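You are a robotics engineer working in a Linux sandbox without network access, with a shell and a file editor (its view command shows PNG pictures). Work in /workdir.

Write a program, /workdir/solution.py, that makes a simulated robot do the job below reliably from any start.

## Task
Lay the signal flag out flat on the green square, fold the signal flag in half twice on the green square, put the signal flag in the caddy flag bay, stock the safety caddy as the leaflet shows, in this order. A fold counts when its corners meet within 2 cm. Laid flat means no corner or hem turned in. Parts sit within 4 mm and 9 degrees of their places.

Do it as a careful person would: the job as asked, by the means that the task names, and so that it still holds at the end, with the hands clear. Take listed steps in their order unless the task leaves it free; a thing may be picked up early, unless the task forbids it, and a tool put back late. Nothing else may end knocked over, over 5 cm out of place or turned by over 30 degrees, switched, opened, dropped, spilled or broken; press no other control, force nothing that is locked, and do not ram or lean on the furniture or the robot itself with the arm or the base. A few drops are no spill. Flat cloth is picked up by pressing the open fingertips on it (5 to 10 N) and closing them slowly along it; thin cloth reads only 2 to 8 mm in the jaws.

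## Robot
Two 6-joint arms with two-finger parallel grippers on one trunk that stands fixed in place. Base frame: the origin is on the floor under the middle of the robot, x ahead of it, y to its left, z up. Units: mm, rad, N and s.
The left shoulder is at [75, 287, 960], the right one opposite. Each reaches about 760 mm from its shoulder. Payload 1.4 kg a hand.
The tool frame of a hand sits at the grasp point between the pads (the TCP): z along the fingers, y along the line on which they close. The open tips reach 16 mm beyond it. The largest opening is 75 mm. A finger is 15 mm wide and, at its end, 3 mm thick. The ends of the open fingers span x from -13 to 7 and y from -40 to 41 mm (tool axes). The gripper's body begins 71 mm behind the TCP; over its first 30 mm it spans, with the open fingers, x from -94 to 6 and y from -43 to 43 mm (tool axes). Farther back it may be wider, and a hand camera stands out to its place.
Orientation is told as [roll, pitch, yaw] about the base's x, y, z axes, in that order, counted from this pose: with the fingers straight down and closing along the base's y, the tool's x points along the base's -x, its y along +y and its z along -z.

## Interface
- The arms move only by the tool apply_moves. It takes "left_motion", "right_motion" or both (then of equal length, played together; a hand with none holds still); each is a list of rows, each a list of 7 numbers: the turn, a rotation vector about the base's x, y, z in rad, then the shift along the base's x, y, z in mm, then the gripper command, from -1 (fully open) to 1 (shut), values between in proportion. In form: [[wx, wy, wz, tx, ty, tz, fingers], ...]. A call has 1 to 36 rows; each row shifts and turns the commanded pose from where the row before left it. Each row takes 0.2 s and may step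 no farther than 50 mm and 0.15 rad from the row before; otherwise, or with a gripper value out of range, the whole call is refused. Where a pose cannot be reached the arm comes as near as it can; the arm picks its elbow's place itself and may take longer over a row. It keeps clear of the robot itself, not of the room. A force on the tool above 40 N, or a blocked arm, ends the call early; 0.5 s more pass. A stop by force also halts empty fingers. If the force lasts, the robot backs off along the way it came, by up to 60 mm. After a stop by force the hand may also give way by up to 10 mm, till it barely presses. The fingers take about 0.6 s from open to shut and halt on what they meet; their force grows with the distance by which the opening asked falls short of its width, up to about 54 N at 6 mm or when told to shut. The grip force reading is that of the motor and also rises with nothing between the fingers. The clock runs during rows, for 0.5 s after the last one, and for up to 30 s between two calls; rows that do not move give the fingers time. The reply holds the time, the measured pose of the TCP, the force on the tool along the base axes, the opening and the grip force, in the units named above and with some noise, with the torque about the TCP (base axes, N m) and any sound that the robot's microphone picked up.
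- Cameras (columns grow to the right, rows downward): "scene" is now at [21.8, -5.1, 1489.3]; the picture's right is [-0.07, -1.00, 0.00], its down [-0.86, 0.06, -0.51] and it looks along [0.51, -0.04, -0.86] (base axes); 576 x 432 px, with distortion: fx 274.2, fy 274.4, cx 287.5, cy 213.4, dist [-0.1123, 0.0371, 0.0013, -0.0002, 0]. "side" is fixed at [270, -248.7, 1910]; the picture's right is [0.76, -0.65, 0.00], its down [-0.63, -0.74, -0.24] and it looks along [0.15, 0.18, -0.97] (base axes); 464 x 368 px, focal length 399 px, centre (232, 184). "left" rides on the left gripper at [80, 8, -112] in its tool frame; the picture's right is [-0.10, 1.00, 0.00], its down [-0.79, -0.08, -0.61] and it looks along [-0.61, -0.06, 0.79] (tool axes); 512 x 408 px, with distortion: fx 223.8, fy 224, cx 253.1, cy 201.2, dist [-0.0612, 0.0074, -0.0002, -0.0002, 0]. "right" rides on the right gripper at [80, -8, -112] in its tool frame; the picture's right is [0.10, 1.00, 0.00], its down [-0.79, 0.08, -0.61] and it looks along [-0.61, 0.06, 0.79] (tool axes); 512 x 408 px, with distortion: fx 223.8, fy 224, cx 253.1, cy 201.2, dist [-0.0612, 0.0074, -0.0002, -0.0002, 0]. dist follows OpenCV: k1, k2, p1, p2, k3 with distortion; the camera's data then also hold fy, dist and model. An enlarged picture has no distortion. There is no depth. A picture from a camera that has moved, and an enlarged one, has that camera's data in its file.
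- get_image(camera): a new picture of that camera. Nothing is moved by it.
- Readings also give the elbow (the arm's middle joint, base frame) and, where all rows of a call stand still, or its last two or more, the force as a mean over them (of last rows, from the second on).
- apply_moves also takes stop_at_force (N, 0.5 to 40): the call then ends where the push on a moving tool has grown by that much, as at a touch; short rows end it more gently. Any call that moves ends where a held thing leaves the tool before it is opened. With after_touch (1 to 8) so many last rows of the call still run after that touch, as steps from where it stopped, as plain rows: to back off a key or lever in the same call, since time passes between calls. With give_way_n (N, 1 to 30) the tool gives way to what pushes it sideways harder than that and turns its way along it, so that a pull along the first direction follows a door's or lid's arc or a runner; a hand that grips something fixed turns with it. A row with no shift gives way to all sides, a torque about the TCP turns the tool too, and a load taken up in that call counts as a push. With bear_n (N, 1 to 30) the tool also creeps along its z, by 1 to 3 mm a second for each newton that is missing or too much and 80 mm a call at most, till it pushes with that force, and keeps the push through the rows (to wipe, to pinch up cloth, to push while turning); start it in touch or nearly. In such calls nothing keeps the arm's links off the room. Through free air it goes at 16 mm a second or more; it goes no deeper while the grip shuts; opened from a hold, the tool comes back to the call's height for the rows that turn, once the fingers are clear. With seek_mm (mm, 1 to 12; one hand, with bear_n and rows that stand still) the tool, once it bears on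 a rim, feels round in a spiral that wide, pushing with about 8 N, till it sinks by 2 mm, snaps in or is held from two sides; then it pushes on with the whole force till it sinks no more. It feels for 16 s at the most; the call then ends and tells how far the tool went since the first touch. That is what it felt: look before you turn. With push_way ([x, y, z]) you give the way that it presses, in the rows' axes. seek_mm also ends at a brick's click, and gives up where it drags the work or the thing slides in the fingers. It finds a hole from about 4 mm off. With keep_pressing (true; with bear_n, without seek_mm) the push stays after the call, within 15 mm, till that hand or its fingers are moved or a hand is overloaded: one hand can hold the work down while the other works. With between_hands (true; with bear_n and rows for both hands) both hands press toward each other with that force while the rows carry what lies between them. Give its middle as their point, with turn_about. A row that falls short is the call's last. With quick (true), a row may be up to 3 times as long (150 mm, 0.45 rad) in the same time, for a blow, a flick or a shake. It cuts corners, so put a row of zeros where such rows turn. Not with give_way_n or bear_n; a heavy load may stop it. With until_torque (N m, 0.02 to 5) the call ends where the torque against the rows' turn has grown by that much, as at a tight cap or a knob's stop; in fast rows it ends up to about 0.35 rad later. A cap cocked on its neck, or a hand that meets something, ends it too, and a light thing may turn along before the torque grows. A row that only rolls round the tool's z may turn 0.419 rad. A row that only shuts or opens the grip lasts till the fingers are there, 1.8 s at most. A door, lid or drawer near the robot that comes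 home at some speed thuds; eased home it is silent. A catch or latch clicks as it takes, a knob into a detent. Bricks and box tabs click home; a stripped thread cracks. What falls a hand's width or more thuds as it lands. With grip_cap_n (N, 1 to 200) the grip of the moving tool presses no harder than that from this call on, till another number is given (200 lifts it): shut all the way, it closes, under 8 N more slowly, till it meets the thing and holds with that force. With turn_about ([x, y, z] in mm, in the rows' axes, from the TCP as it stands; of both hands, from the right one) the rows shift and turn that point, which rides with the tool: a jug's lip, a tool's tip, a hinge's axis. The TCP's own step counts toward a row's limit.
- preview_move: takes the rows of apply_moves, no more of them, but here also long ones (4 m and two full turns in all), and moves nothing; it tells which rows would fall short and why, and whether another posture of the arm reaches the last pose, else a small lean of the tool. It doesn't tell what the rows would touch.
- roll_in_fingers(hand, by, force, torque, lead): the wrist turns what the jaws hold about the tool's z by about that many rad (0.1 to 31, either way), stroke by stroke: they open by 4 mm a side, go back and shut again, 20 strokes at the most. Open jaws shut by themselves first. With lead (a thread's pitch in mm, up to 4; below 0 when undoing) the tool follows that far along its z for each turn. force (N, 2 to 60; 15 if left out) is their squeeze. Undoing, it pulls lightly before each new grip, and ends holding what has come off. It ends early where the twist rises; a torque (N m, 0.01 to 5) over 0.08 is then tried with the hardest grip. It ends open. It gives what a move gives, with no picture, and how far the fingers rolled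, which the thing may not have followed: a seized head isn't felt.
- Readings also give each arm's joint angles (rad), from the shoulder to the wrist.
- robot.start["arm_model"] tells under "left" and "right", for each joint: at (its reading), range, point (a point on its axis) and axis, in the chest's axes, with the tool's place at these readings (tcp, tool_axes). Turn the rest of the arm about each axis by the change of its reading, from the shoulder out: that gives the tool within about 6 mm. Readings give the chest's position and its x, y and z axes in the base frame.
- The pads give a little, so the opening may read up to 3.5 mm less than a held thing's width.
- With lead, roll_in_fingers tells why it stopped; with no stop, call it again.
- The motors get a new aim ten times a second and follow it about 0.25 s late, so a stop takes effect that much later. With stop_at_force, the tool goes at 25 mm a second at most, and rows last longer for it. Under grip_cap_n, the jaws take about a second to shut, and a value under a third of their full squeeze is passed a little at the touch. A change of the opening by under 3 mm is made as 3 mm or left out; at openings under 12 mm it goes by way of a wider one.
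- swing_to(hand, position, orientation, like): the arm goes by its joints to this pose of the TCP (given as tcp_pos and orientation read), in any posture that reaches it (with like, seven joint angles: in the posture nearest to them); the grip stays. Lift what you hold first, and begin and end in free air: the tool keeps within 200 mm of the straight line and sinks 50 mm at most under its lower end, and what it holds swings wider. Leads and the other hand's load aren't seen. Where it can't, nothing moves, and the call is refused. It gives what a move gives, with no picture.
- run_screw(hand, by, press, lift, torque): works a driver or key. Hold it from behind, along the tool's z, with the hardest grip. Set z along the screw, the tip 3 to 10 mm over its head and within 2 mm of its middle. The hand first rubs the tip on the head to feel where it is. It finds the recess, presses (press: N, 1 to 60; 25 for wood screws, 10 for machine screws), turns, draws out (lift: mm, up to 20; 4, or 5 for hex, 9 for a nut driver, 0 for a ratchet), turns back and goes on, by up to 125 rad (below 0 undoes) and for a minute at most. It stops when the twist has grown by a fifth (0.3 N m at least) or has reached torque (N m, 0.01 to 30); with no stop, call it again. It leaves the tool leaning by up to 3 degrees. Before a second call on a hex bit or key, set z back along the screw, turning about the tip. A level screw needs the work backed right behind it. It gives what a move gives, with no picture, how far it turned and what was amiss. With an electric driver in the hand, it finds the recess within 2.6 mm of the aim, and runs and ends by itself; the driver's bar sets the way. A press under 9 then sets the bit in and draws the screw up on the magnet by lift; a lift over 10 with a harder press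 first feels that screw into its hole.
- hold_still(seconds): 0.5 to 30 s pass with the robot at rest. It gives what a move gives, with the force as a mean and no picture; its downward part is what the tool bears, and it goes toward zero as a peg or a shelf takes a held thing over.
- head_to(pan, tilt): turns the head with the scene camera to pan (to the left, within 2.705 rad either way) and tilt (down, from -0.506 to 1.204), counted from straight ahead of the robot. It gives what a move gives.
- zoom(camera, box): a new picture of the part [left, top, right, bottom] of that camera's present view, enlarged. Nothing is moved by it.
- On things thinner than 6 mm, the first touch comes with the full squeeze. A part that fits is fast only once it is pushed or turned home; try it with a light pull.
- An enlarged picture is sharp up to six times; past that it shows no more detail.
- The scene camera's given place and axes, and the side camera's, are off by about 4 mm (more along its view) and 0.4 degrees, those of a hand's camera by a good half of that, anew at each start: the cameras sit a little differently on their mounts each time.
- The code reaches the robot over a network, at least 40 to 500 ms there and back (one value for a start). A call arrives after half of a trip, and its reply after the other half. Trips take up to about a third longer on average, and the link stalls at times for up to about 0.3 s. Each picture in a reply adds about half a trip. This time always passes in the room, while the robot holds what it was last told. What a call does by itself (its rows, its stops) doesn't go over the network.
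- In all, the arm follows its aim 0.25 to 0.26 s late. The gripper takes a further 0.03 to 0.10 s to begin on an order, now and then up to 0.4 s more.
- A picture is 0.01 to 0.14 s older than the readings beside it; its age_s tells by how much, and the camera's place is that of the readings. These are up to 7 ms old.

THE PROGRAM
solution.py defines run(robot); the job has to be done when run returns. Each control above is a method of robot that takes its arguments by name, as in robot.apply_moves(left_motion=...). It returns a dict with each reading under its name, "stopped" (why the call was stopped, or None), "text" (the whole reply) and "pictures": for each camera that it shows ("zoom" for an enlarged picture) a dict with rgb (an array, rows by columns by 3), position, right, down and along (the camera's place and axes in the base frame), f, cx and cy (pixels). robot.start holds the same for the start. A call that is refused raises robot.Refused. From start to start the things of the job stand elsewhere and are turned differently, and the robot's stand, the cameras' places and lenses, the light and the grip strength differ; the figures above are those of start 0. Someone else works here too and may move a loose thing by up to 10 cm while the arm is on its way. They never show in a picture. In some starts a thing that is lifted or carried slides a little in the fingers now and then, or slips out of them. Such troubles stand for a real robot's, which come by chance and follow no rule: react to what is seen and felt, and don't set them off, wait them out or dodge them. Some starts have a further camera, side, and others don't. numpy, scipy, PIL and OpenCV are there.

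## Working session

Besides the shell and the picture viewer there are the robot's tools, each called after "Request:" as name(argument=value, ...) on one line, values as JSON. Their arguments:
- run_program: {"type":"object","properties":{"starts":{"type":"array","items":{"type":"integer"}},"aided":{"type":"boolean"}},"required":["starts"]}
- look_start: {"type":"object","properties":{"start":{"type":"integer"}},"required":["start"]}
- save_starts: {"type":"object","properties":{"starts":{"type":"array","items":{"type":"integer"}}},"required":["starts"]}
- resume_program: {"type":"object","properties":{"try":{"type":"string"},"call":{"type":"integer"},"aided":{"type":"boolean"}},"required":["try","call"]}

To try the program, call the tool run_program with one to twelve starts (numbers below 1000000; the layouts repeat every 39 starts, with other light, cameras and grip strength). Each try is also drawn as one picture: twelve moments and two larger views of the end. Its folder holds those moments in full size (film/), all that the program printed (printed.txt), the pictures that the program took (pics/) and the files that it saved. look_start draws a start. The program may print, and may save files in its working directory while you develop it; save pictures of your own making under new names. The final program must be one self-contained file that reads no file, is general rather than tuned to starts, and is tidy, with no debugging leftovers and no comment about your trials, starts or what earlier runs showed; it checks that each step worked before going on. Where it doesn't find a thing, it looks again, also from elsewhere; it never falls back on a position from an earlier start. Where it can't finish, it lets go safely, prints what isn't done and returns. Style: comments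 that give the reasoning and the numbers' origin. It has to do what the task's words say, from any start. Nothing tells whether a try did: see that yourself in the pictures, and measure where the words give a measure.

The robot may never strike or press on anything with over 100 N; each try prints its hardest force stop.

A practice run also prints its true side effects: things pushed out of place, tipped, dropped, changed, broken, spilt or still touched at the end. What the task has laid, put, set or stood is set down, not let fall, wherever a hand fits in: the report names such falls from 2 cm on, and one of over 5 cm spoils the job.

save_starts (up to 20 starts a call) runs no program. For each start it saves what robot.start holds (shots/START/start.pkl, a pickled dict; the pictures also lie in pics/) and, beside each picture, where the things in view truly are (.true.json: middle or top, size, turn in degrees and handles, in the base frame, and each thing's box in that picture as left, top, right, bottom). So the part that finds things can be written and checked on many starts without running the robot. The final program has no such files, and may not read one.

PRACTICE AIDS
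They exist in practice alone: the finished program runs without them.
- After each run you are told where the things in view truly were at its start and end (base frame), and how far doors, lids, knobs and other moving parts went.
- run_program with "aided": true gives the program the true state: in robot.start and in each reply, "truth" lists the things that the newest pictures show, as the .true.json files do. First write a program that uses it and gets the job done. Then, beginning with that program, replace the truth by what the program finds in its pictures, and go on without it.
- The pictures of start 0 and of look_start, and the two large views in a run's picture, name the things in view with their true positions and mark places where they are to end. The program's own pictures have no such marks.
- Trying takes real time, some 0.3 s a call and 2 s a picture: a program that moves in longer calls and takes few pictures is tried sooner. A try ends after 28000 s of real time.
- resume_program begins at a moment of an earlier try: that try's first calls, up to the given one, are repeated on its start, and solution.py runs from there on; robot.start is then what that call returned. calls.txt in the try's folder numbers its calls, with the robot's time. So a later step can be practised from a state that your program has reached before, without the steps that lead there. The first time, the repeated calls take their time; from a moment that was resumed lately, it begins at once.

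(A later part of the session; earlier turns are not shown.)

```bash
cd /workdir; wc -l src/*; cat src/50_cloth.py; cat tools/b.sh
```

```text
    42 src/00_head.py
   294 src/10_geometry.py
   331 src/20_arm.py
   194 src/30_bench.py
   130 src/40_flag.py
   451 src/50_cloth.py
   165 src/60_parts.py
   609 src/70_stock.py
    57 src/80_run.py
  2273 total
# ---------------------------------------------------------------------------
# Handling the flag
# ---------------------------------------------------------------------------
NEAREST_TIP = 260.0      # nearer than this, a spun hand's camera meets the robot's own deck
HOLDS_CLOTH = 0.7        # empty jaws read 0.0; two layers about 1.8
SWING = 1.0              # s that hanging cloth is given to come to rest
STILL = np.zeros(3)


def pressing(force):
    return {"bear_n": force, "push_way": [0, 0, -1]}


def lower(hands, opening, heights):
    """Bring fingertips over their spots, {arm: (xy, axes)}, and down by stages. Each stage
    steers out what the joints' friction left of the one before."""
    for arm, (xy, R) in hands.items():
        arm.travel(tcp_for(at_height(xy, 60), R), R, opening)
    follow({arm: [(tcp_for(at_height(xy, heights[0] + 10), R), R)] for arm, (xy, R) in hands.items()},
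           step=25, rest=2)
    for height in heights:
        ease({arm: at_height(xy, height) - arm.tip for arm, (xy, _) in hands.items()}, 3)


def press(hands, opening, force):
    lower(hands, opening, (10, -2))
    ease(dict.fromkeys(hands, STILL), 3, **pressing(force))
    LOG("down", *[x for a, (xy, R) in hands.items() for x in (a.tip - at_height(xy, 0), a.force)])


def unload(arms):
    """Rise off the bench. Pressing has moved the command, so it is taken up anew in free air."""
    ease(dict.fromkeys(arms, 22 * UP), 5)
    for arm in arms:
        arm.resume_from_reading()


def pinch(hands, opening, force):
    """Gather the cloth between pressing fingertips into a ridge, grip it and lift it a little.
    The ridge stands up in the last 19 mm; shutting these at once keeps it from slipping out."""
    for harder in (0, 2, 4):
        press(hands, opening, force + harder)
        ease(dict.fromkeys(hands, STILL), round((opening - 19) / 4), opening=19, rest=2,
             **pressing(force + harder))
        ease(dict.fromkeys(hands, STILL), 1, opening=0, rest=0)
        unload(hands)
        LOG("pinched", *[a.gap for a in hands])
        hands = {arm: spot for arm, spot in hands.items() if arm.gap < HOLDS_CLOTH}
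        if not hands:
            return
    raise Failed("the flag could not be pinched up")


def carry(ways, step=8.0):
    """Take held cloth along {arm: [(fingertip place, axes), ...]} and check that it came along."""
    follow({arm: [arm.leaned(tcp_for(tip, R), R, slack=0.08) for tip, R in way] for arm, way in ways.items()},
           step=step)
    LOG("carried", *[x for a in ways for x in (a.tip, a.gap)])
    return all(arm.gap >= HOLDS_CLOTH for arm in ways)


def upright_pose(arm, xy, R):
    """The TCP's pose with the fingertips on the bench, leaning no more than a firm arm needs."""
    return arm.leaned(tcp_for(at_height(xy, 0), R), R, slack=0.14)


def glide(ways, force):
    """Slide pressing fingertips along {arm: [(xy, axes), ...]}, a place a row."""
    plans = {}
    for arm, way in ways.items():
        z = (arm.aimed[0] + arm.aimed[1] @ TIP_IN_TOOL)[2]
        poses = [arm.calibration.reading(*arm.leaned(tcp_for(np.r_[xy, z], R), R, slack=0.14)) for xy, R in way]
        plans[arm] = poses, [arm.opening] * len(poses)
    why = play(plans, **pressing(force))
    LOG("glided", *[x for arm, way in ways.items() for x in (arm.tip - at_height(way[-1][0], 0), arm.force)])
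    return why


class Tow:
    """The flag dragged from one pose to another, on an arc, by one pressing fingertip.

    The bench's friction acts as at a radius r round the middle of the cloth's weight. On an arc of
    radius R it has no moment about a point r * r / R outside the middle, so the cloth does not
    twist under a fingertip there. A lead along the way keeps it trailing straight."""

    def __init__(self, flag, start, goal):
        self.flag, self.start, self.angle = flag, start, wrap(goal[2] - start[2])
        self.chord = placed(goal, flag.middle) - placed(start, flag.middle)
        way = heading(self.chord) - self.angle / 2 - start[2]
        offset = flag.radius ** 2 * 2 * math.sin(self.angle / 2) / max(length(self.chord), 1.0)
        # Cloth buckles when over about 100 mm of it are pushed ahead of the fingertip.
        to_edge = min(np.array(FLAG) / 2 / (np.abs(toward(way)) + 1e-9))
        lead = np.clip(to_edge - 105, 50, 70) if flag.flat else 50.0
        self.contact = flag.middle + lead * toward(way) - offset * toward(way + math.pi / 2)
        self.run = 8 * length(self.tip(0.125) - self.tip(0))

    def pose(self, share):
        yaw, turns = self.start[2] + share * self.angle, self.angle / (2 * math.pi)
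        run = share * length(self.chord) * np.sinc(share * turns) / np.sinc(turns)
        middle = (placed(self.start, self.flag.middle)
                  + run * toward(heading(self.chord) + (share - 1) * self.angle / 2))
        return np.r_[middle - placed(np.array([0, 0, yaw]), self.flag.middle), yaw]

    def tip(self, share):
        return placed(self.pose(share), self.contact)


class Hold:
    """Pressing fingertips on points of the flag, {arm: own xy}, that slide it about."""

    FORCE = 4.0
    YAWS = {"left": -0.35, "right": 0.45}     # the hands' cameras then stand away from each other

    def __init__(self, pose, contacts, opening=0):
        self.pose, self.contacts = pose, {arm: np.array(own, float) for arm, own in contacts.items()}
        self.yaws = {arm: self.YAWS[arm.side] - pose[2] for arm in contacts}
        self.trim = 0.0
        press({arm: (xy, upright_pose(arm, xy, R)[1]) for arm, (xy, R) in self.hands(pose).items()}, opening, self.FORCE)
        self.offset = self.excess()

    def line(self):
        """Unit vectors, in the flag's axes, that point away from the other fingertip."""
        middle = np.mean(list(self.contacts.values()), axis=0)
        return {arm: unit(own - middle) for arm, own in self.contacts.items()}

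    def excess(self):
        """How much farther apart the fingertips are than their points of the flag."""
        return sum((local(self.pose, arm.tip) - self.contacts[arm]) @ out for arm, out in self.line().items())

    def hands(self, pose):
        return {arm: (placed(pose, self.contacts[arm] + out * self.trim / 2), tool_axes(pose[2] + self.yaws[arm]))
                for arm, out in self.line().items()}

    def reaches(self, pose):
        """Whether the hands get there without leaning by over 42 degrees."""
        poses = {arm: upright_pose(arm, *spot) for arm, spot in self.hands(pose).items()}
        return all(-R[2, 2] > math.cos(math.radians(42)) and arm.slack(p, R) >= 0.14 for arm, (p, R) in poses.items())

    def slide(self, goal, wider=0.0):
        """Take the flag to a pose while the fingertips draw apart by some mm. The joints' friction
        would let their distance stray by up to 10 mm, so it is steered every 12 rows."""
        start, before, after = self.pose, self.hands(self.pose), self.hands(goal)
        goal = np.r_[goal[:2], start[2] + wrap(goal[2] - start[2])]
        count = max(math.ceil(max(length(after[arm][0] - before[arm][0]) for arm in before) / 3.5),
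                    math.ceil(abs(wider) / 2.5), 3)
        for part in np.array_split(np.arange(1, count + 1), math.ceil(count / 12)):
            correction, rows = -0.8 * (self.excess() - self.offset), []
            for k in part:
                for arm, out in self.line().items():
                    self.contacts[arm] += out * wider / 2 / count
                self.trim += correction / len(part)
                self.pose = start + (goal - start) * k / count
                rows.append(self.hands(self.pose))
            glide({arm: [row[arm] for row in rows] for arm in self.contacts}, self.FORCE)
            LOG("spacing", self.excess() - self.offset, self.trim)

    def wait(self, rows):
        ease(dict.fromkeys(self.contacts, STILL), rows, **pressing(self.FORCE))

    def release(self):
        unload(list(self.contacts))


class FlagWork:
    """Flattens, folds and stows the flag. The left hand works alone unless said otherwise."""

    def __init__(self, bench):
        self.bench, self.left, self.right = bench, bench.left, bench.right
        self.seen = None         # the flag as the last step left it

    def on_square(self, x, y, yaw=0.0):
        return np.r_[placed(self.bench.square, (x, y)), self.bench.square[2] + yaw]

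    def views(self):
        """Wide pictures of the flag's side of the bench, each from another turn of the head."""
        self.bench.park(self.left)
        self.bench.park(self.right)
        for pan, tilt in ((0.25, 1.0), (-0.1, 1.0), (0.6, 0.9)):
            self.bench.face(pan, tilt)
            yield self.bench.overview()

    def look(self):
        for wide in self.views():
            rough = spot_flag(wide, self.on_square(-260, -340)[:2], self.on_square(480, 620)[:2])
            if rough is not None:
                view = self.bench.close_up(at_height(placed(rough, box_corners(FLAG, 30)), 0))
                flag = Spread(view, rough)
                DEV_spread(self.bench, view, flag)
                if flag.seen:
                    return flag
        raise Failed("the flag was not found")

    def look_folded(self):
        corners = placed(self.bench.square, box_corners(SQUARE, 8))
        for _ in self.views():
            view = self.bench.close_up(at_height(corners, 0))
            folded = Folded(view, corners.min(0), corners.max(0))
            DEV_folded(self.bench, view, folded)
            if folded.seen:
                return folded
        raise Failed("the folded flag was not found")

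    # ----- towing -----------------------------------------------------------
    def trespass(self, tow):
        """By how many mm in all a tow breaks its bounds: the fingertip on the cloth, clear of the
        flap's roll and in easy reach; the cloth on the bench, clear of caddy and leaflet."""
        flag, (x, y) = tow.flag, tow.contact
        excess = [abs(x) - 125, y - HOIST + 30, HOIST - y - flag.reach(np.clip(x, -130, 130)) + 45]
        hull = box_corners(FLAG)
        hull[2:, 1] = HOIST - flag.reach(-130), HOIST - flag.reach(130)
        for share in (0.25, 0.5, 0.75):
            x, y = local(self.bench.square, placed(tow.pose(share), hull)).T
            excess += [BENCH_FRONT - 70 - x.min(), x.max() - 340, -222 - y.min(), y.max() - BENCH_LEFT]
        for share in (0, 0.5, 1):
            tip = tow.tip(share)
            excess += [NEAREST_TIP - tip[0], length(tip - ARM_BASE["left"][:2]) - 570]
        return np.maximum(excess, 0).sum()

    def next_tow(self, flag, goals):
        """The shortest tow to one of the goals, or else the first of two by way of another pose."""
        def cost(*tows):
            return sum(100 + tow.run + 20 * self.trespass(tow) for tow in tows)

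        direct = min((Tow(flag, flag.pose, goal) for goal in goals), key=cost)
        if self.trespass(direct) == 0:
            return direct
        goal, ticks = direct.pose(1), np.r_[-180:181:45.0, -20, 20]
        stops = [np.r_[(flag.pose[:2] + goal[:2]) / 2 + (x, y), flag.pose[2] + share * direct.angle]
                 for x in ticks for y in ticks for share in (0, 0.5, 1)]
        plans = [(direct,)] + [(Tow(flag, flag.pose, stop), Tow(flag, stop, goal)) for stop in stops]
        return min(plans, key=lambda tows: cost(*tows))[0]

    def tow(self, tow):
        arm = self.left
        shares = np.linspace(0, 1, math.ceil(max(tow.run / 3.5, abs(tow.angle) / 0.05)) + 1)
        tips = [tow.tip(share) for share in shares]
        yaw = np.mean([arm.azimuth(tip) for tip in tips]) - tow.angle / 2
        axes = [tool_axes(yaw + share * tow.angle) for share in shares]
        LOG("tow", tow.contact, tips[0], tips[-1], tow.pose(1) * [1, 1, 57.3], self.trespass(tow))
        press({arm: (tips[0], upright_pose(arm, tips[0], axes[0])[1])}, 0, 3)
        glide({arm: list(zip(tips, axes))[1:]}, 3)
        unload([arm])

    def bring(self, flag, goals, within_mm, within_degrees):
        """Tow the flag until it lies at one of the goals."""
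        for _ in range(6):
            if any(length(goal[:2] - flag.pose[:2]) < within_mm
                   and abs(wrap(goal[2] - flag.pose[2])) < math.radians(within_degrees) for goal in goals):
                return flag
            self.tow(self.next_tow(flag, goals))
            flag = self.look()
        raise Failed("the flag could not be drawn into place")

    # ----- laying it flat ---------------------------------------------------
    def drop_flap(self, flag, push_to):
        """Push the flag over the bench's front edge until the flap falls open, and draw it back."""
        corner, yaw = flag.flap_corner, math.radians(-104)

        def at_edge(inside):
            """The pose with the flap's corner so far inside the edge."""
            return self.on_square(BENCH_FRONT + inside - placed(np.array([0, 0, yaw]), corner)[0], -33, yaw)

        flag = self.bring(flag, [at_edge(148)], 25, 8)
        DEV_mark(self, "edge")
        hold = Hold(flag.pose, {self.left: (0, corner[1] - 38)})
        hold.slide(at_edge(110))
        hold.release()
        flag = self.look()
        y = min(corner[1] + 75, HOIST - 30)
        hold = Hold(flag.pose, {self.left: (-120, y), self.right: (120, y)})
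        hold.slide(at_edge(66), wider=-8)
        hold.slide(at_edge(push_to))
        hold.wait(6)
        side = local(self.bench.square, hold.pose)[1]
        hold.slide(self.on_square(-170, side, -math.pi / 2))
        goals = [self.on_square(x, side, -math.pi / 2) for x in range(0, -170, -10)]
        hold.slide(next(filter(hold.reaches, goals), goals[-1]))
        hold.release()

    def lay_flat(self):
        flag = self.look()
        for push_to in (38, 15, 0):
            if not flag.flat:
                self.drop_flap(flag, push_to)
                flag = self.look()
                DEV_mark(self, "dropped")
        if not flag.flat:
            raise Failed("the flag would not lie flat")
        # Within the square, it goes toward where both hands reach it best.
        self.seen = self.bring(flag, [self.on_square(np.clip(430 - self.bench.square[0], -8, 10), 8)], 11, 3)

    # ----- folding ----------------------------------------------------------
    def fold_lengthwise(self, flag):
        """Both hands pinch the long middle line at its ends and lift it, so that the halves hang
        side by side. Drawn toward the robot as they sink, these lie down one on the other."""
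        yaw, fly = flag.pose[2], HOIST - flag.reach(0) + 18
        # The limp fly's crease takes about 7 mm from the under half, and the second fold as much
        # again. Pinching beyond the middle makes up for that, shared between the two folds.
        spots = {self.left: placed(flag.pose, (np.mean(flag.sides(HOIST - BAND - 12)) + V['hoist'], HOIST - 18)),
                 self.right: placed(flag.pose, (np.mean(flag.sides(fly)) + V['fly'], fly))}
        hands = {arm: (xy, arm.level_axes([xy], yaw + V['twist'])) for arm, xy in spots.items()}
        LOG("spots", *spots.values())
        pinch(hands, 44, 7)
        # The crease ends as near as the deck and the square allow. The hems touch down on the
        # shallow part of the way, which turns them outward and not under.
        end = max(325, self.bench.square[0] - 160) - min(xy[0] for xy in spots.values())
        far = end + 235
        # Forward, height, and how far the fingers lean (share of 32 degrees) to lay the crease over.
        way = np.array([(0, 80, 0), (0.4 * far, 145, 0.3), (far, 152, 0.7), (far - 20, 135, 0.8),
                        (end + 90, 88, 1), (end + 40, 50, 1), (end, 10, 1)])
        axis = np.r_[toward(yaw - math.pi / 2), 0] * math.radians(32)
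        ways = {arm: [(at_height(xy + forward * toward(yaw), height), turn(lean * axis) @ R)
                      for forward, height, lean in way] for arm, (xy, R) in hands.items()}
        for _ in range(3):
            if carry({arm: way[:3] for arm, way in ways.items()}):
                break
            # A hand has lost the crease. It gathers it up again where it fell, with a wider
            # sweep, while the other holds its own end low.
            fallen = {arm: (arm.tip[:2], R) for arm, (_, R) in hands.items()}
            carry({arm: [(at_height(xy, 25), R)] for arm, (xy, R) in fallen.items()})
            pinch({arm: spot for arm, spot in fallen.items() if arm.gap < HOLDS_CLOTH}, 66, 7)
        else:
            raise Failed("the flag kept slipping from the fingers")
        self.left.rest(SWING)
        if not carry({arm: way[3:] for arm, way in ways.items()}):
            carry({arm: way[-1:] for arm, way in ways.items()})
        ease(dict.fromkeys(hands, 5 * UP), 4, opening=22)
        ease(dict.fromkeys(hands, np.r_[-20 * toward(yaw), 60]), 6)

    def take_middle(self, strip):
        """Grip the strip in its middle, by a ridge that runs right across it."""
        arm, (hoist, fly) = self.left, strip.corners()
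        # The fold runs square to the line between the corners that are to meet. The pinch turns
        # the halves against each other by about half a degree, which is allowed for.
        line = np.r_[(hoist + fly) / 2, heading(hoist - fly) - math.pi / 2 + V['skew']]
        spot = local(strip.pose, placed(line, (-70, 0)))
        near, far = strip.span(0, spot[1], width=60) - local(strip.pose, line[:2])[0]
        # The band makes the hoist half the longer one in the fold's loop, by about 6 mm.
        start, middle = placed(line, [(near + 15, V['bias']), ((near + far) / 2 + V['far'], V['bias'])])
        R = tool_axes(line[2])
        LOG("spots", start, middle, hoist, fly)
        # Only beside the crease does a pinch raise both layers. The ridge stays standing, so it
        # can be taken again in its middle, from where the strip hangs square.
        pinch({arm: (start, R)}, 72, 6)
        carry({arm: [(at_height(start, 32), R)]})
        ease({arm: STILL}, 6, opening=72, rest=3)
        arm.go(tcp_for(at_height(middle, 32), R), R, step=8)
        arm.shift(at_height(middle, 8) - arm.tip, step=6, rest=1)
        ease({arm: at_height(middle, -2) - arm.tip}, 3)
        ease({arm: STILL}, 3, **pressing(5))
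        LOG("redown", arm.tip - at_height(middle, 0))
        ease({arm: STILL}, 10, opening=19, rest=1, **pressing(5))
        ease({arm: STILL}, 1, opening=0, rest=0)
        unload([arm])

    def hang_and_lay(self, rise, fall):
        """Carry the held fold up until the halves hang free, then lay them down to the right,
        through places (y on the square, height). Tells whether the grip held."""
        # A long shallow drag draws the under half out straight. It ends where the right hand
        # can reach the fold, with room for a finger between fold and caddy.
        arm, square = self.left, self.bench.square
        rise, fall = ([(at_height(self.on_square(max(-85, 305 - square[0]), y), height), tool_axes(square[2]))
                       for y, height in places] for places in (rise, fall))
        if not carry({arm: rise}, step=16):
            return False
        arm.rest(SWING)
        return carry({arm: fall}, step=10)

    def fold_across(self, strip):
        """The strip is lifted by its middle and laid down doubled, as in the first fold."""
        arm = self.left
        self.take_middle(strip)
        if (carry({arm: [(at_height(arm.tip, 180), arm.aimed[1])]}, step=10)
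                and self.hang_and_lay([(100, 190), (200, 190)],
                                      [(160, 160), (100, 140), (20, 115), (-60, 80), (-110, 50), (-140, 20), (-148, 10)])):
            DEV_near(self.bench, arm, "laid1")
            # The jaws hold 45 mm of the ridge, and with it any skew between the halves. Hung once
            # more by its top 13 mm alone, they swing into line under their own weight.
            ease({arm: at_height(arm.tip, 8) - arm.tip}, 2)
            ease({arm: STILL}, 2, opening=14)
            top = arm.tip[2] + 32
            ease({arm: 32 * UP}, 6)
            ease({arm: (top - arm.tip[2]) * UP}, 2, rest=0)
            ease({arm: STILL}, 1, opening=0)
            if arm.gap >= HOLDS_CLOTH:
                self.hang_and_lay([(-120, 100), (-40, 160), (60, 222), (210, 222)],
                                  [(170, 192), (110, 164), (30, 132), (-50, 93), (-109, 50), (-152, 18)])
        ease({arm: STILL}, 4, opening=30)
        ease({arm: np.array([0, -10, 70])}, 6)

    def stow(self, packet):
        """The right hand takes all four layers at the last fold: one finger pins them while the
        other sweeps the fold up against it. The packet then trails over the wall into the bay."""
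        arm, bench, opening = self.right, self.bench, 56
        bench.find_caddy()
        x, left = packet.span(0, 0, width=100).mean(), toward(packet.pose[2] + math.pi / 2)
        pin = placed(packet.pose, (x, packet.span(1, x)[0] + 32))
        spot = pin - left * (opening / 2 + 1.5)
        R = arm.level_axes([spot, pin], heading(left))
        lower({arm: (spot, R)}, opening, (25, 12, 0))
        ease({arm: STILL}, 3, **pressing(6))
        ease({arm: np.r_[left * (opening - 19) / 2, 0]}, 10, opening=19, rest=2, **pressing(6))
        ease({arm: np.r_[left * 7, 0]}, 1, opening=0, rest=0)
        unload([arm])
        # Along the bay's middle line, from its left wall: y and height.
        way = [(at_height(placed(bench.caddy, (BAY_MIDDLE[0], y)), height), tool_axes(bench.caddy[2]))
               for y, height in ((150, 58), (112, 62), (40, 55), (-30, 40), (-76, 20))]
        if carry({arm: [(at_height(pin - 10 * left, 45), R)]}):
            carry({arm: way})
        ease({arm: STILL}, 4, opening=22)
        ease({arm: 70 * UP}, 7)

    def in_bay(self):
        """Whether the bay shows cloth, and none is left beside the caddy or over its wall."""
        bench = self.bench
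        bench.park(self.right)
        bench.find_caddy()
        corners = placed(bench.caddy, box_corners((BAY[0] + 60, 400)) + (BAY_MIDDLE[0], 80))
        view = bench.close_up(at_height(corners, 20))
        DEV_bay(bench, view)
        plan = Plan(view, corners.min(0), corners.max(0), RIM, 2.0)
        cloth, own = ndimage.binary_opening(plan.mask(RED, YELLOW), iterations=2), local(bench.caddy, plan.xy)
        inside, outside = (4 * (cloth & where).sum() for where in (within(own, BAY, 0, BAY_MIDDLE), own[..., 1] > CADDY[1] / 2 + 4))
        LOG("bay", inside, outside)
        return inside > 8000 and outside < 600

    # ----- the steps, each checked and tried again --------------------------
    def fold_once(self):
        self.fold_lengthwise(self.seen)
        self.seen = self.look_folded()
        DEV_mark(self, "one")
        if not self.seen.measures(STRIP):
            raise Failed("the first fold came out askew")

    def fold_again(self):
        for _ in range(3):
            self.fold_across(self.seen)
            self.seen = self.look_folded()
            DEV_mark(self, "two")
            if self.seen.size[1] < STRIP[1] - 90:     # else it slipped early and is still a strip
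                break
        if not self.seen.measures(PACKET):
            raise Failed("the second fold came out askew")

    def put_away(self):
        for _ in range(3):
            self.stow(self.seen)
            if self.in_bay():
                return
            self.seen = self.look_folded()
        raise Failed("the flag would not go into the bay")
#!/bin/bash
# build a development solution: modules + the given experiment
cd /workdir; cat src/[0-8]*.py dev/devhead.py "$@" > solution.py; python3 -m py_compile solution.py
```

```bash
cd /workdir; cat src/00_head.py src/80_run.py; grep -n "DEV_\|LOG(\|V\[" src/[0-8]*.py
```

```text
"""Flatten and fold the signal flag, stow it, and stock the safety caddy."""
import copy
import functools
import math

import cv2
import numpy as np
from scipy import ndimage
from scipy.optimize import least_squares
from scipy.spatial.transform import Rotation

# ---------------------------------------------------------------------------
# The things of the job. Lengths are in mm and were measured in enlarged
# pictures. Where the things stand is always found anew.
# ---------------------------------------------------------------------------
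TABLE = 740.0                    # height of the bench top
SQUARE = (360.0, 440.0)          # green square: depth, width
BENCH_FRONT, BENCH_LEFT = -190.0, 570.0   # the bench's edges, from the middle of the square
FLAG = (305.0, 381.0)            # along the hoist, and from hoist to fly
BAND = 22.0                      # width of the white band at the hoist
# The caddy's own x points from the flag bay to the foam, its y to the left.
CADDY = (320.0, 234.0)
RIM, FOAM, FLOOR = 40.0, 34.0, 4.0   # heights over the bench
BAY_MIDDLE, BAY = (-63.0, 0.0), (184.0, 224.0)
FOAM_MIDDLE, FOAM_SIZE = (95.0, 0.0), (122.0, 224.0)
HOLES = {                        # x, y, radius; who goes where is the leaflet's "from above"
    "signal horn": (122.2, 80.0, 24.5),
    "flashlight": (122.2, 18.0, 18.5),
    "spare plug tube": (122.2, -36.1, 14.5),
    "shear pin tube": (122.2, -86.1, 12.5),
    "large bung": (63.2, 83.0, 21.5),
    "medium bung": (63.2, 24.0, 16.5),
    "small bung": (63.2, -26.1, 11.5),
    "patch tub": (63.2, -82.1, 20.0),
}
UP = np.array([0.0, 0.0, 1.0])


class Failed(Exception):
    """A step did not work and cannot be mended."""




# ---------------------------------------------------------------------------
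# The job
# ---------------------------------------------------------------------------
# Where each hand sights the bench to learn its errors: x and y from the middle of the square
# (left) or the caddy (right), height, spin. They span the postures that it is going to work in.
LEFT_STATIONS = [(30, -220, 200, 0), (-40, -330, 150, 0), (60, -150, 130, -0.3), (-60, -100, 230, 0),
                 (-110, -200, 150, 0.6), (-110, 130, 160, -0.7), (-100, 0, 220, 0),
                 (-60, 300, 170, -1.2), (0, 250, 150, 0.9)]
RIGHT_STATIONS = [(-60, -60, 260, 0), (40, -100, 220, 0.6), (-100, 0, 170, -0.6), (60, 30, 170, 0),
                  (-60, 200, 170, 0), (-120, 120, 150, 0.5), (20, 0, 130, 0)]


def get_ready(bench):
    """Find square and caddy, and let each hand learn its errors."""
    bench.park(bench.left)
    bench.park(bench.right)
    bench.survey()
    for arm, frame, stations in ((bench.left, bench.square, LEFT_STATIONS),
                                 (bench.right, bench.caddy, RIGHT_STATIONS)):
        bench.calibrate(arm, [(placed(frame, (x, y)), height, spin) for x, y, height, spin in stations])
        bench.park(arm)


def clear_hands(bench):
    """Lower whatever a hand still holds until it rests, let go, and take the hands aside."""
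    arms = bench.left, bench.right
    for arm in arms:
        arm.aim = arm.read      # a refused call leaves the command where it was
        if arm.opening == 0 and arm.gap >= HOLDS_CLOTH:
            arm.shift(min(TABLE + 10 - arm.tip[2], 0) * UP, step=5, stop_at_force=10)
            arm.fingers(min(arm.gap + 20, FULL_GAP))
    for arm in arms:
        bench.park(arm)


def run(robot):
    bench = Bench(robot)
    flag, stock = FlagWork(bench), Stock(bench)
    steps = [("look over the bench", functools.partial(get_ready, bench)),
             ("lay the flag flat", flag.lay_flat),
             ("fold the flag once", flag.fold_once),
             ("fold the flag again", flag.fold_again),
             ("put the flag in its bay", flag.put_away)]
    steps += [(f"put the {name} in", functools.partial(stock.stock, name)) for name in SHAPES]
    for index, (_, step) in enumerate(steps):
        try:
            step()
            DEV_mark(flag, steps[index][0])
        except Exception as trouble:     # whatever it was, the hands must still let go safely
            DEV_trouble(trouble)
            print(f"Stopped: {trouble}. Not done: " + "; ".join(name for name, _ in steps[index:]) + ".")
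            break
    else:
        print("The flag is folded and stowed, and the caddy is stocked.")
    clear_hands(bench)
src/20_arm.py:305:            LOG("STOPPED", why)
src/30_bench.py:107:            LOG("caddy", fit.agreeing, (fit.x - self.caddy) * (1, 1, 57.3))
src/30_bench.py:170:        LOG("sight", arm.side, tcp, "%d/%d/%d:%.1f%s" % (fit.agreeing, fit.found.sum(), in_view, length(fit.x), "u" * unsure), np.degrees((scale @ fit.x)[:3]), (scale @ fit.x)[3:])
src/50_cloth.py:28:    LOG("down", *[x for a, (xy, R) in hands.items() for x in (a.tip - at_height(xy, 0), a.force)])
src/50_cloth.py:47:        LOG("pinched", *[a.gap for a in hands])
src/50_cloth.py:58:    LOG("carried", *[x for a in ways for x in (a.tip, a.gap)])
src/50_cloth.py:75:    LOG("glided", *[x for arm, way in ways.items() for x in (arm.tip - at_height(way[-1][0], 0), arm.force)])
src/50_cloth.py:155:            LOG("spacing", self.excess() - self.offset, self.trim)
src/50_cloth.py:188:                DEV_spread(self.bench, view, flag)
src/50_cloth.py:198:            DEV_folded(self.bench, view, folded)
src/50_cloth.py:239:        LOG("tow", tow.contact, tips[0], tips[-1], tow.pose(1) * [1, 1, 57.3], self.trespass(tow))
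src/50_cloth.py:264:        DEV_mark(self, "edge")
src/50_cloth.py:286:                DEV_mark(self, "dropped")
src/50_cloth.py:299:        spots = {self.left: placed(flag.pose, (np.mean(flag.sides(HOIST - BAND - 12)) + V['hoist'], HOIST - 18)),
src/50_cloth.py:300:                 self.right: placed(flag.pose, (np.mean(flag.sides(fly)) + V['fly'], fly))}
src/50_cloth.py:301:        hands = {arm: (xy, arm.level_axes([xy], yaw + V['twist'])) for arm, xy in spots.items()}
src/50_cloth.py:302:        LOG("spots", *spots.values())
src/50_cloth.py:335:        line = np.r_[(hoist + fly) / 2, heading(hoist - fly) - math.pi / 2 + V['skew']]
src/50_cloth.py:339:        start, middle = placed(line, [(near + 15, V['bias']), ((near + far) / 2 + V['far'], V['bias'])])
src/50_cloth.py:341:        LOG("spots", start, middle, hoist, fly)
src/50_cloth.py:351:        LOG("redown", arm.tip - at_height(middle, 0))
src/50_cloth.py:376:            DEV_near(self.bench, arm, "laid1")
src/50_cloth.py:420:        DEV_bay(bench, view)
src/50_cloth.py:424:        LOG("bay", inside, outside)
src/50_cloth.py:431:        DEV_mark(self, "one")
src/50_cloth.py:439:            DEV_mark(self, "two")
src/70_stock.py:146:            for view in views: DEV_keep(view, "parts")
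src/70_stock.py:151:                for name in names: LOG("survey", name, max([0] + [s[0] for s in sightings if s[1] == name]), *((self.loose[name][0], DEV_error(self.bench, name, *self.loose[name])) if name in self.loose else ()))
src/70_stock.py:171:        LOG("refine", fit.agreeing, len(fit.found), np.degrees(fit.x[:3]), fit.x[3:], fit.doubt[3:])
src/70_stock.py:183:        DEV_keep(view, "p_" + name, pose)
src/70_stock.py:195:        LOG("confirm", name, score)
src/70_stock.py:202:            LOG("grooves", [search.groove(shape, *end) for end in ends])
src/70_stock.py:205:        LOG("confirmed", self.loose[name][0] - pose[0], DEV_error(self.bench, name, *self.loose[name]))
src/70_stock.py:213:        LOG("sits", name, inside, on_top, DEV_over(self.bench, name))
src/70_stock.py:314:                            DEV_note(best, round(math.degrees(tilt)), round(height), round(opening - width), round(take, 1), round(put, 1), goal)
src/70_stock.py:343:        LOG("plan", name, grasp.merit, *getattr(grasp, "note", ()))
src/70_stock.py:391:        LOG("at grip", p + axes @ GRIP_IN_TOOL - grip, np.degrees(turn_of(axes @ R.T)))
src/70_stock.py:394:        LOG("gripped", arm.gap, arm.force, p + axes @ GRIP_IN_TOOL - grip)
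src/70_stock.py:431:        LOG("carry at", rise)
src/70_stock.py:432:        if DEV_drop(self, name, a, way): return False
src/70_stock.py:450:            LOG("sink", left, self.arm.force)
src/70_stock.py:477:        LOG("held", "".join(str(min(9, int(10 * x))) for x in scores))
src/70_stock.py:494:        LOG("slide", slide, farther)
src/70_stock.py:514:        LOG("hole", fit.agreeing, fit.found.sum(), fit.x, "foot", foot - hole - fit.x[[0, 1, 3]], np.degrees(axis[:2]), DEV_over(self.bench, name))
src/70_stock.py:535:            LOG("feed", np.round([off @ ahead - 3, off @ side, off[2], push], 1))
src/70_stock.py:561:            LOG("depth", depth, "attempt", attempt)
src/70_stock.py:589:                LOG("SEATED already", name, DEV_over(self.bench, name))
src/70_stock.py:601:                    LOG("SEATED", name)
src/70_stock.py:608:            LOG("AGAIN", name)
src/80_run.py:50:            DEV_mark(flag, steps[index][0])
src/80_run.py:52:            DEV_trouble(trouble)
```

```bash
cd /workdir; cat dev/e139.py | head -60; grep -n "def fold_across" -A28 dev/old50f.py; sed -n 140,155p src/70_stock.py; sed -n 305,318p src/70_stock.py; sed -n 425,436p src/70_stock.py; sed -n 552,609p src/70_stock.py; sed -n 298,310p src/20_arm.py; python3 -c "import pyflakes; print('pf')"
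```

```text
def DEV_ridge(b,arm,middle,yaw):
    DEV_truth(b,'ridge'); c,t=_tc(b)
    if t is None: return middle,tool_axes(yaw)
    o=local(np.r_[middle,yaw],c[:,:2]); dx=(o[0,0]+o[3,0]-o[1,0]-o[2,0])/2; dy=o[:,1].mean()*2
    turn_=-(0.9*dx+4.0)/376; shift=(dy+8)/2*0.9; LOG('RIDGE dx dy',dx,dy,'turn',turn_*57.3,'shift',shift)
    return middle+shift*toward(yaw+math.pi/2),tool_axes(yaw+turn_)
def DEV_rehang(w,arm,x,square):
    b=w.bench; P=lambda y,h:(at_height(w.on_square(x,y),h),square)
    DEV_near(b,arm,'laid1'); carry({arm:[P(-148,10)]},step=5); ease({arm:at_height(arm.tip,8)-arm.tip},2)
    ease({arm:STILL},2,opening=14,rest=1); z=arm.tip[2]; ease({arm:V['rise']*UP},6); ease({arm:(z+V['rise']-arm.tip[2])*UP},2,rest=0); LOG('rose',z-740,arm.tip[2]-z)
    ease({arm:STILL},1,opening=0,rest=1); LOG('gap',arm.gap); e=V['rise']
    if not carry({arm:[P(-120,100),P(-40,160),P(60,190+e),P(190,190+e)]},step=16): return False
    DEV_near(b,arm,'hang2')
    return carry({arm:[P(y,h) for y,h in ((150,160+e),(90,138+.8*e),(10,113+.6*e),(-70,80+.4*e),(-110-.6*e,50),(-140-e,20))]},step=11)
def run(robot):
    n=start_number(robot); r=Counted(robot); LOG('start',n)
    V.update(fly=4,bias=6,skew=0.010,far=[10,20][n%2],rise=[22,32][n//2%2],limit=245,seconds=1560); LOG(V)
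    try:
        b=Bench(r); get_ready(b); w=FlagWork(b); w.lay_flat(); mark(b,'flat')
        if time.time()-T0>880: return
        if not w.fold_lengthwise(w.seen): LOG('FAILED slip'); return
        w.seen=w.look_folded(); mark(b,'one'); w.fold_across(w.seen); w.look_folded(); mark(b,'two')
    except SystemExit: LOG('LIMIT')
    except Failed as e: LOG('FAILED',e)
348:    def fold_across(self, strip):
349-        """The strip is lifted by its middle and laid down doubled, as in the first fold.
350-        Tells whether the grip held."""
351-        arm, (hoist, fly) = self.left, strip.corners()
352-        # The fold runs square to the line between the corners that are to meet. The hoist half
353-        # goes round the outside of it, which takes 12 mm more cloth.
354-        line = np.r_[(hoist + fly) / 2, heading(hoist - fly) - math.pi / 2 + V['skew']]
355-        spot = local(strip.pose, placed(line, (-70, 0)))
356-        near, far = strip.span(0, spot[1], width=60) - local(strip.pose, line[:2])[0]
357-        start, middle = placed(line, [(near + 15, V['bias']), ((near + far) / 2 + V['far'], V['bias'])])
358-        R = tool_axes(line[2])
359-        LOG("spots", start, middle, hoist, fly)
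360-        # Only beside the crease does a pinch raise both layers. The ridge runs right across and
361-        # stays standing, so it can be taken again in its middle, from where the strip hangs square.
362-        pinch({arm: (start, R)}, 72, 6)
363-        carry({arm: [(at_height(start, 32), R)]})
364-        ease({arm: STILL}, 6, opening=72)
365-        middle, R = DEV_ridge(self.bench, arm, middle, line[2])
366-        arm.go(tcp_for(at_height(middle, 32), R), R, step=8)
367-        arm.shift(at_height(middle, 8) - arm.tip, step=6, rest=1)
368-        ease({arm: at_height(middle, -2) - arm.tip}, 3)
369-        ease({arm: STILL}, 3, **pressing(5))
370-        LOG("redown", arm.tip - at_height(middle, 0))
371-        ease({arm: STILL}, 10, opening=19, rest=1, **pressing(5))
372-        ease({arm: STILL}, 1, opening=0, rest=0)
373-        unload([arm])
374-        # A long shallow drag draws the under half out straight. It ends where the right hand
375-        # can reach the fold, with room for a finger between fold and caddy.
376-        x, square = max(-95, 300 - self.bench.square[0]), tool_axes(self.bench.square[2])

    def survey(self, doubted=None):
        """Find the parts that are not yet seated. One that may have been dropped is not taken
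        to stand just because it looks so."""
        sightings, self.loose = [], {}
        for views in self.views():
            for view in views: DEV_keep(view, "parts")
            for look, also in [(self.standing, None)] + [(self.fallen, doubted)] * self.upset:
                names = [name for name in SHAPES if name not in self.poses or name == also]
                sightings += [sighting for view in views if names for sighting in look(view, names)]
                self.assign(sightings)
                for name in names: LOG("survey", name, max([0] + [s[0] for s in sightings if s[1] == name]), *((self.loose[name][0], DEV_error(self.bench, name, *self.loose[name])) if name in self.loose else ()))
            if len(self.poses) == len(SHAPES):
                return

    @staticmethod
                cost = 0 if goal else 2 * abs(tilt - 0.15) + 25 * max(0, tilt - 0.8, -0.2 - tilt)
                for height in np.linspace(low, high, 4) if len(puttings[0]) else ():
                    width = 2 * shape.radius(np.arange(height - 12 - 20 * (not upright), shape.height)).max()
                    put, putting = self.best_way(puttings, self.grip_point(shape, goal or seat, height), width + 7, others)
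                    for opening in (width + 18, width + 11):
                        take, taking = self.best_way(takings, self.grip_point(shape, source, height), opening, {**others, name: source})
                        merit = take + put - cost - 0.05 * (height - low)       # a deep grip holds best
                        if merit > best.merit:
                            best = Grasp(merit, taking, putting, height, opening, width + 7, source, goal)
                            DEV_note(best, round(math.degrees(tilt)), round(height), round(opening - width), round(take, 1), round(put, 1), goal)
        return best

    def free_spots(self, name):
        """Three spots beside the caddy, far from the other things and within easy reach."""
        start, end = arm.aimed, (goal - R @ foot, R)
        for rise in np.arange(45, 220, 10):
            a, b = ((np.r_[p[:2], max(p[2], TABLE + rise - (R @ foot)[2])], R) for p, R in (start, end))
            way = [a, *arm.sweep(a, b, 16)]
            if self.clearance(np.array([p + body @ R.T for p, R in way[1:-1]]), self.poses).min() > 10:
                break
        LOG("carry at", rise)
        if DEV_drop(self, name, a, way): return False
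        return not (arm.go(*a, step=15) or arm.follow(way[2::2], step=22) or arm.go(*end, step=14, rest=2)) and self.holds

    def steer(self, grasp, spot, axis, step=3.0, **options):
        """Move the command by what the held part lacks to have its foot at a spot, along an axis."""
        for attempt, aside in enumerate((0, 0, 2, -2, 0, 3.5, -3.5)):
            if not self.measure(name, grasp) and self.holds:
                self.bench.find_caddy()
                if not self.carry(name, grasp, self.hole(name, FOAM + 32), grasp.putting):
                    return False
                self.measure(name, grasp)
            if not self.holds:
                return False
            depth = self.feed(grasp, self.hole(name, FOAM), aside)
            LOG("depth", depth, "attempt", attempt)
            # From 20 mm on the hole guides it, and it has less than 10 mm to sink.
            if depth > 20 or not self.holds:
                return self.holds
            if depth < 4:
                # It stands on the foam, which tells how far along the camera's line of sight it is.
                (p, R), foot = arm.pose, self.held_pose(grasp)[0]
                foot = arm.lens.at(*arm.camera_pose(p, R)).slid_to(foot, TABLE + FOAM - 1)
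                grasp.held = R.T @ (foot - p), grasp.held[1]
            arm.shift((max(depth, 0) + 12) * UP, step=4)
            self.steer(grasp, self.hole(name, FOAM + 32), UP, step=6)
            arm.rest()
        return False

    def stock(self, name):
        """Get a part into its hole, wherever it is or gets to on the way."""
        for attempt in range(8):
            if name not in self.loose:
                self.upset |= attempt > 0
                self.survey(name if attempt else None)
            if name not in self.loose:
                if attempt:
                    raise Failed(f"the {name} was not found")
                continue
            foot = self.loose[name][0]
            if length(foot - self.hole(name, FLOOR)) < 4.5:     # it has dropped into its own hole
                self.seated.append(name)
                del self.loose[name]
                LOG("SEATED already", name, DEV_over(self.bench, name))
                return
            grasp = self.take(name)
            if grasp is None:
                self.refuted.append((name, foot))
                del self.loose[name]
            elif grasp.goal:
                self.set_down(name, grasp, grasp.goal, grasp.putting)
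            elif self.carry(name, grasp, self.hole(name, FOAM + 32), grasp.putting) and self.insert(name, grasp):
                self.seated.append(name)
                self.let_go(grasp)
                if self.sits(name):
                    LOG("SEATED", name)
                    return
                self.seated.remove(name)
            if self.holds:
                self.set_down(name, grasp, grasp.source, grasp.taking)
            if self.holds:
                break
            LOG("AGAIN", name)
        raise Failed(f"the {name} could not be put in")
        for arm in plans:
            arm.note(reply)
            if why:
                # The command now lies about as far along the rows as the tool got.
                _, R = min((row[arm][0] for row in part), key=lambda pose: length(pose[0] - arm.read[0]))
                arm.aim = arm.read[0], R if length(turn_of(R @ arm.read[1].T)) < 0.04 else arm.read[1]
        if why:
            LOG("STOPPED", why)
            return why
    return None


def ease(shifts, rows, opening=None, rest=1, **options):Traceback (most recent call last):
  File "<string>", line 1, in <module>
    import pyflakes; print('pf')
    ^^^^^^^^^^^^^^^
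ModuleNotFoundError: No module named 'pyflakes'
```

```bash
cd /workdir; sed -n 1,130p src/40_flag.py; sed -n 1,140p src/20_arm.py | grep -n "settle\|torque"; grep -n "settle\|torque" src/*.py
```

```text
# ---------------------------------------------------------------------------
# Seeing the flag
# ---------------------------------------------------------------------------
# The flag's own x runs along the hoist, from its yellow to its red end; its y points to the
# hoist. Its origin is where its middle would be if it lay flat.
HOIST = FLAG[1] / 2
BACKGROUND = [WOOD, GREEN]
STRIP, PACKET = (140, 375), (140, 168)      # its size after each fold; the folds' loops take some cloth


def hoist_outline(pose):
    """The edges of the flag's hoist end, which lies flat whatever the fly does."""
    def edge(a, b, inner, outer):
        return straight_edge(*at_height(placed(pose, [a, b]), 0), inner, outer, count=40)

    x, inner, end = FLAG[0] / 2, HOIST - BAND, HOIST - 200
    return (edge((x, HOIST), (-x, HOIST), [PALE], BACKGROUND)
            + edge((-x, inner), (x - 30, inner), [PALE], [YELLOW])
            + edge((-x, inner), (-x, end), [YELLOW], BACKGROUND)
            + edge((x, end), (x, inner - 20), [RED], BACKGROUND))


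def spot_flag(view, low, high):
    """The flag's rough pose, from its white band with the yellow beside it; None if not there."""
    plan = Plan(view, low, high, 0, 5.0)

    def box(size, y):
        return lambda own: 1.0 * within(own + (0, HOIST - 60), size, 0, (0, y))

    def side(own, margin):
        own = own + (0, HOIST - 60)
        return 1.0 * within(own, (FLAG[0] + 2 * margin, 140), 0, (0, HOIST - 70 + margin))

    def yellow(own):
        x, y = np.moveaxis(own + (0, HOIST - 60), -1, 0)
        return side(own, 0) * (y < HOIST - BAND) * np.sign(y / FLAG[1] - x / FLAG[0])

    # The pattern is centred 60 mm inside the hoist, which keeps it small.
    pose, score = plan.best_match(
        [(plan.mask(PALE), lambda own: 2 * box((FLAG[0], BAND), HOIST - BAND / 2)(own)),
         (plan.mask(YELLOW), yellow),
         (plan.mask(*BACKGROUND), lambda own: 0.5 * side(own, 15) - 1.5 * side(own, 0))],
        np.radians(np.arange(-180, 180, 4)), 185)
    return np.r_[placed(pose, (0, 60 - HOIST)), pose[2]] if score > 22000 else None


def cloth_mask(classes, *more):
    """The largest patch of flag colours. Red and yellow blur to orange where they meet."""
    mask = ndimage.binary_closing(np.isin(classes, (RED, YELLOW, *more)), iterations=3)
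    labels, count = ndimage.label(ndimage.binary_opening(ndimage.binary_fill_holes(mask), iterations=2))
    return (labels == 1 + np.bincount(labels.ravel(), minlength=2)[1:].argmax()) & (count > 0)


class Spread:
    """The unfolded flag in a picture: its pose, and how far the cloth reaches from the hoist.
    Where that is less than the flag's length, the rest lies turned over on it as a flap."""

    def __init__(self, view, rough):
        fit = Fit(lambda pose: [(view, hoist_outline(pose))], rough, [15, 15, 0.07], reaches=(20, 12, 7))
        self.pose, self.seen = fit.x, (np.abs(fit.miss) < 4).sum() > 70
        self.xs, self.ys = np.arange(-190.0, 191, 2), np.arange(HOIST - BAND - 5, -HOIST - 45, -2)
        own = np.stack(np.meshgrid(self.xs, self.ys, indexing="ij"), -1)
        classes = sample(view.classes, view.project(at_height(placed(self.pose, own), 0)), smooth=False)
        self.mask = cloth_mask(np.pad(classes, ((0, 0), (6, 0)), mode="edge"))[:, 6:]
        self.reaches = BAND + 4 + 2.0 * self.mask.sum(1)

        self.shortfall = FLAG[1] - min(self.reach(x) for x in range(-130, 131, 20))   # depth of the flap
        inside = np.abs(self.xs) < 125
        slope, middle = np.polyfit(self.xs[inside], HOIST - self.reaches[inside], 1)
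        out = unit([slope, -1.0])

        def laid_back(points):
            return points - 2 * np.maximum((points - (0, middle)) @ out, 0)[:, None] * out

        self.flap_corner = max(laid_back(box_corners(FLAG)[2:]), key=lambda corner: corner[1])
        # The middle of the cloth's weight, and its mean distance from there.
        grid = laid_back(np.stack(np.meshgrid(*[np.linspace(-0.49, 0.49, 50)] * 2), -1).reshape(-1, 2) * FLAG)
        self.middle = grid.mean(0)
        self.radius = np.linalg.norm(grid - self.middle, axis=1).mean()

    def reach(self, x):
        return float(np.median(self.reaches[np.abs(self.xs - x) < 9]))

    def sides(self, y):
        """Own x of the two long edges at own y."""
        rows = self.mask[:, np.abs(self.ys - y) < 9].mean(1) > 0.5
        return (self.xs[rows][0] - 1, self.xs[rows][-1] + 1) if rows.any() else (0.0, 0.0)

    @property
    def flat(self):
        # Waves take up to 30 mm of the length; a corner that turns in takes more than 45.
        return self.shortfall <= 45


class Folded:
    """The folded flag on the square: a rectangle that lies roughly square to the bench.
    Its pose has x pointing away from the robot; size is its depth and width."""

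    def __init__(self, view, low, high, height=3.0):
        plan = Plan(view, low, high, height, 1.5)
        self.classes, self.xy = plan.classes, plan.xy
        self.mask = cloth_mask(plan.classes, PALE)
        self.seen = self.mask.sum() * 1.5 ** 2 > 0.15 * np.prod(FLAG)
        if not self.seen:
            return
        points = plan.xy[self.mask]
        # Taken four times, the directions of a rectangle's sides all agree.
        slope = [ndimage.gaussian_filter(1.0 * self.mask, 4, order=order) for order in ((1, 0), (0, 1))]
        yaw = np.angle(((slope[0] + 1j * slope[1]) ** 4).sum()) / 4
        self.pose = np.r_[points.mean(0), yaw]
        self.points = local(self.pose, points)
        self.size = np.array([np.ptp(self.span(0, 0)), np.ptp(self.span(1, 0))])

    def span(self, axis, at, width=24):
        """From where to where the cloth runs along one of its own axes, at a place on the other."""
        near = self.points[np.abs(self.points[:, 1 - axis] - at) < width / 2, axis]
        return np.percentile(near, [1, 99]) + np.array([-1, 1]) * 0.01 * np.ptp(near)

    def measures(self, size):
        """Whether it has this size, which scatters by 10 mm. Layers that lie askew add to it."""
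        return bool(np.all(np.abs(self.size - size) < 35))

    def corners(self):
        """Its two far corners, the left one first."""
        found = []
        for side, pick in ((1, 1), (-1, 0)):
            y = self.span(1, 0, width=100)[pick]
            x = self.span(0, y - side * 28, width=36)[1]
            found.append(placed(self.pose, (x, self.span(1, x - 30, width=36)[pick])))
        return found
src/20_arm.py:144:        self.torque = value("ft_torque")
src/20_arm.py:253:    def settle(self, p, R, tolerance=1.5, tries=3):
```

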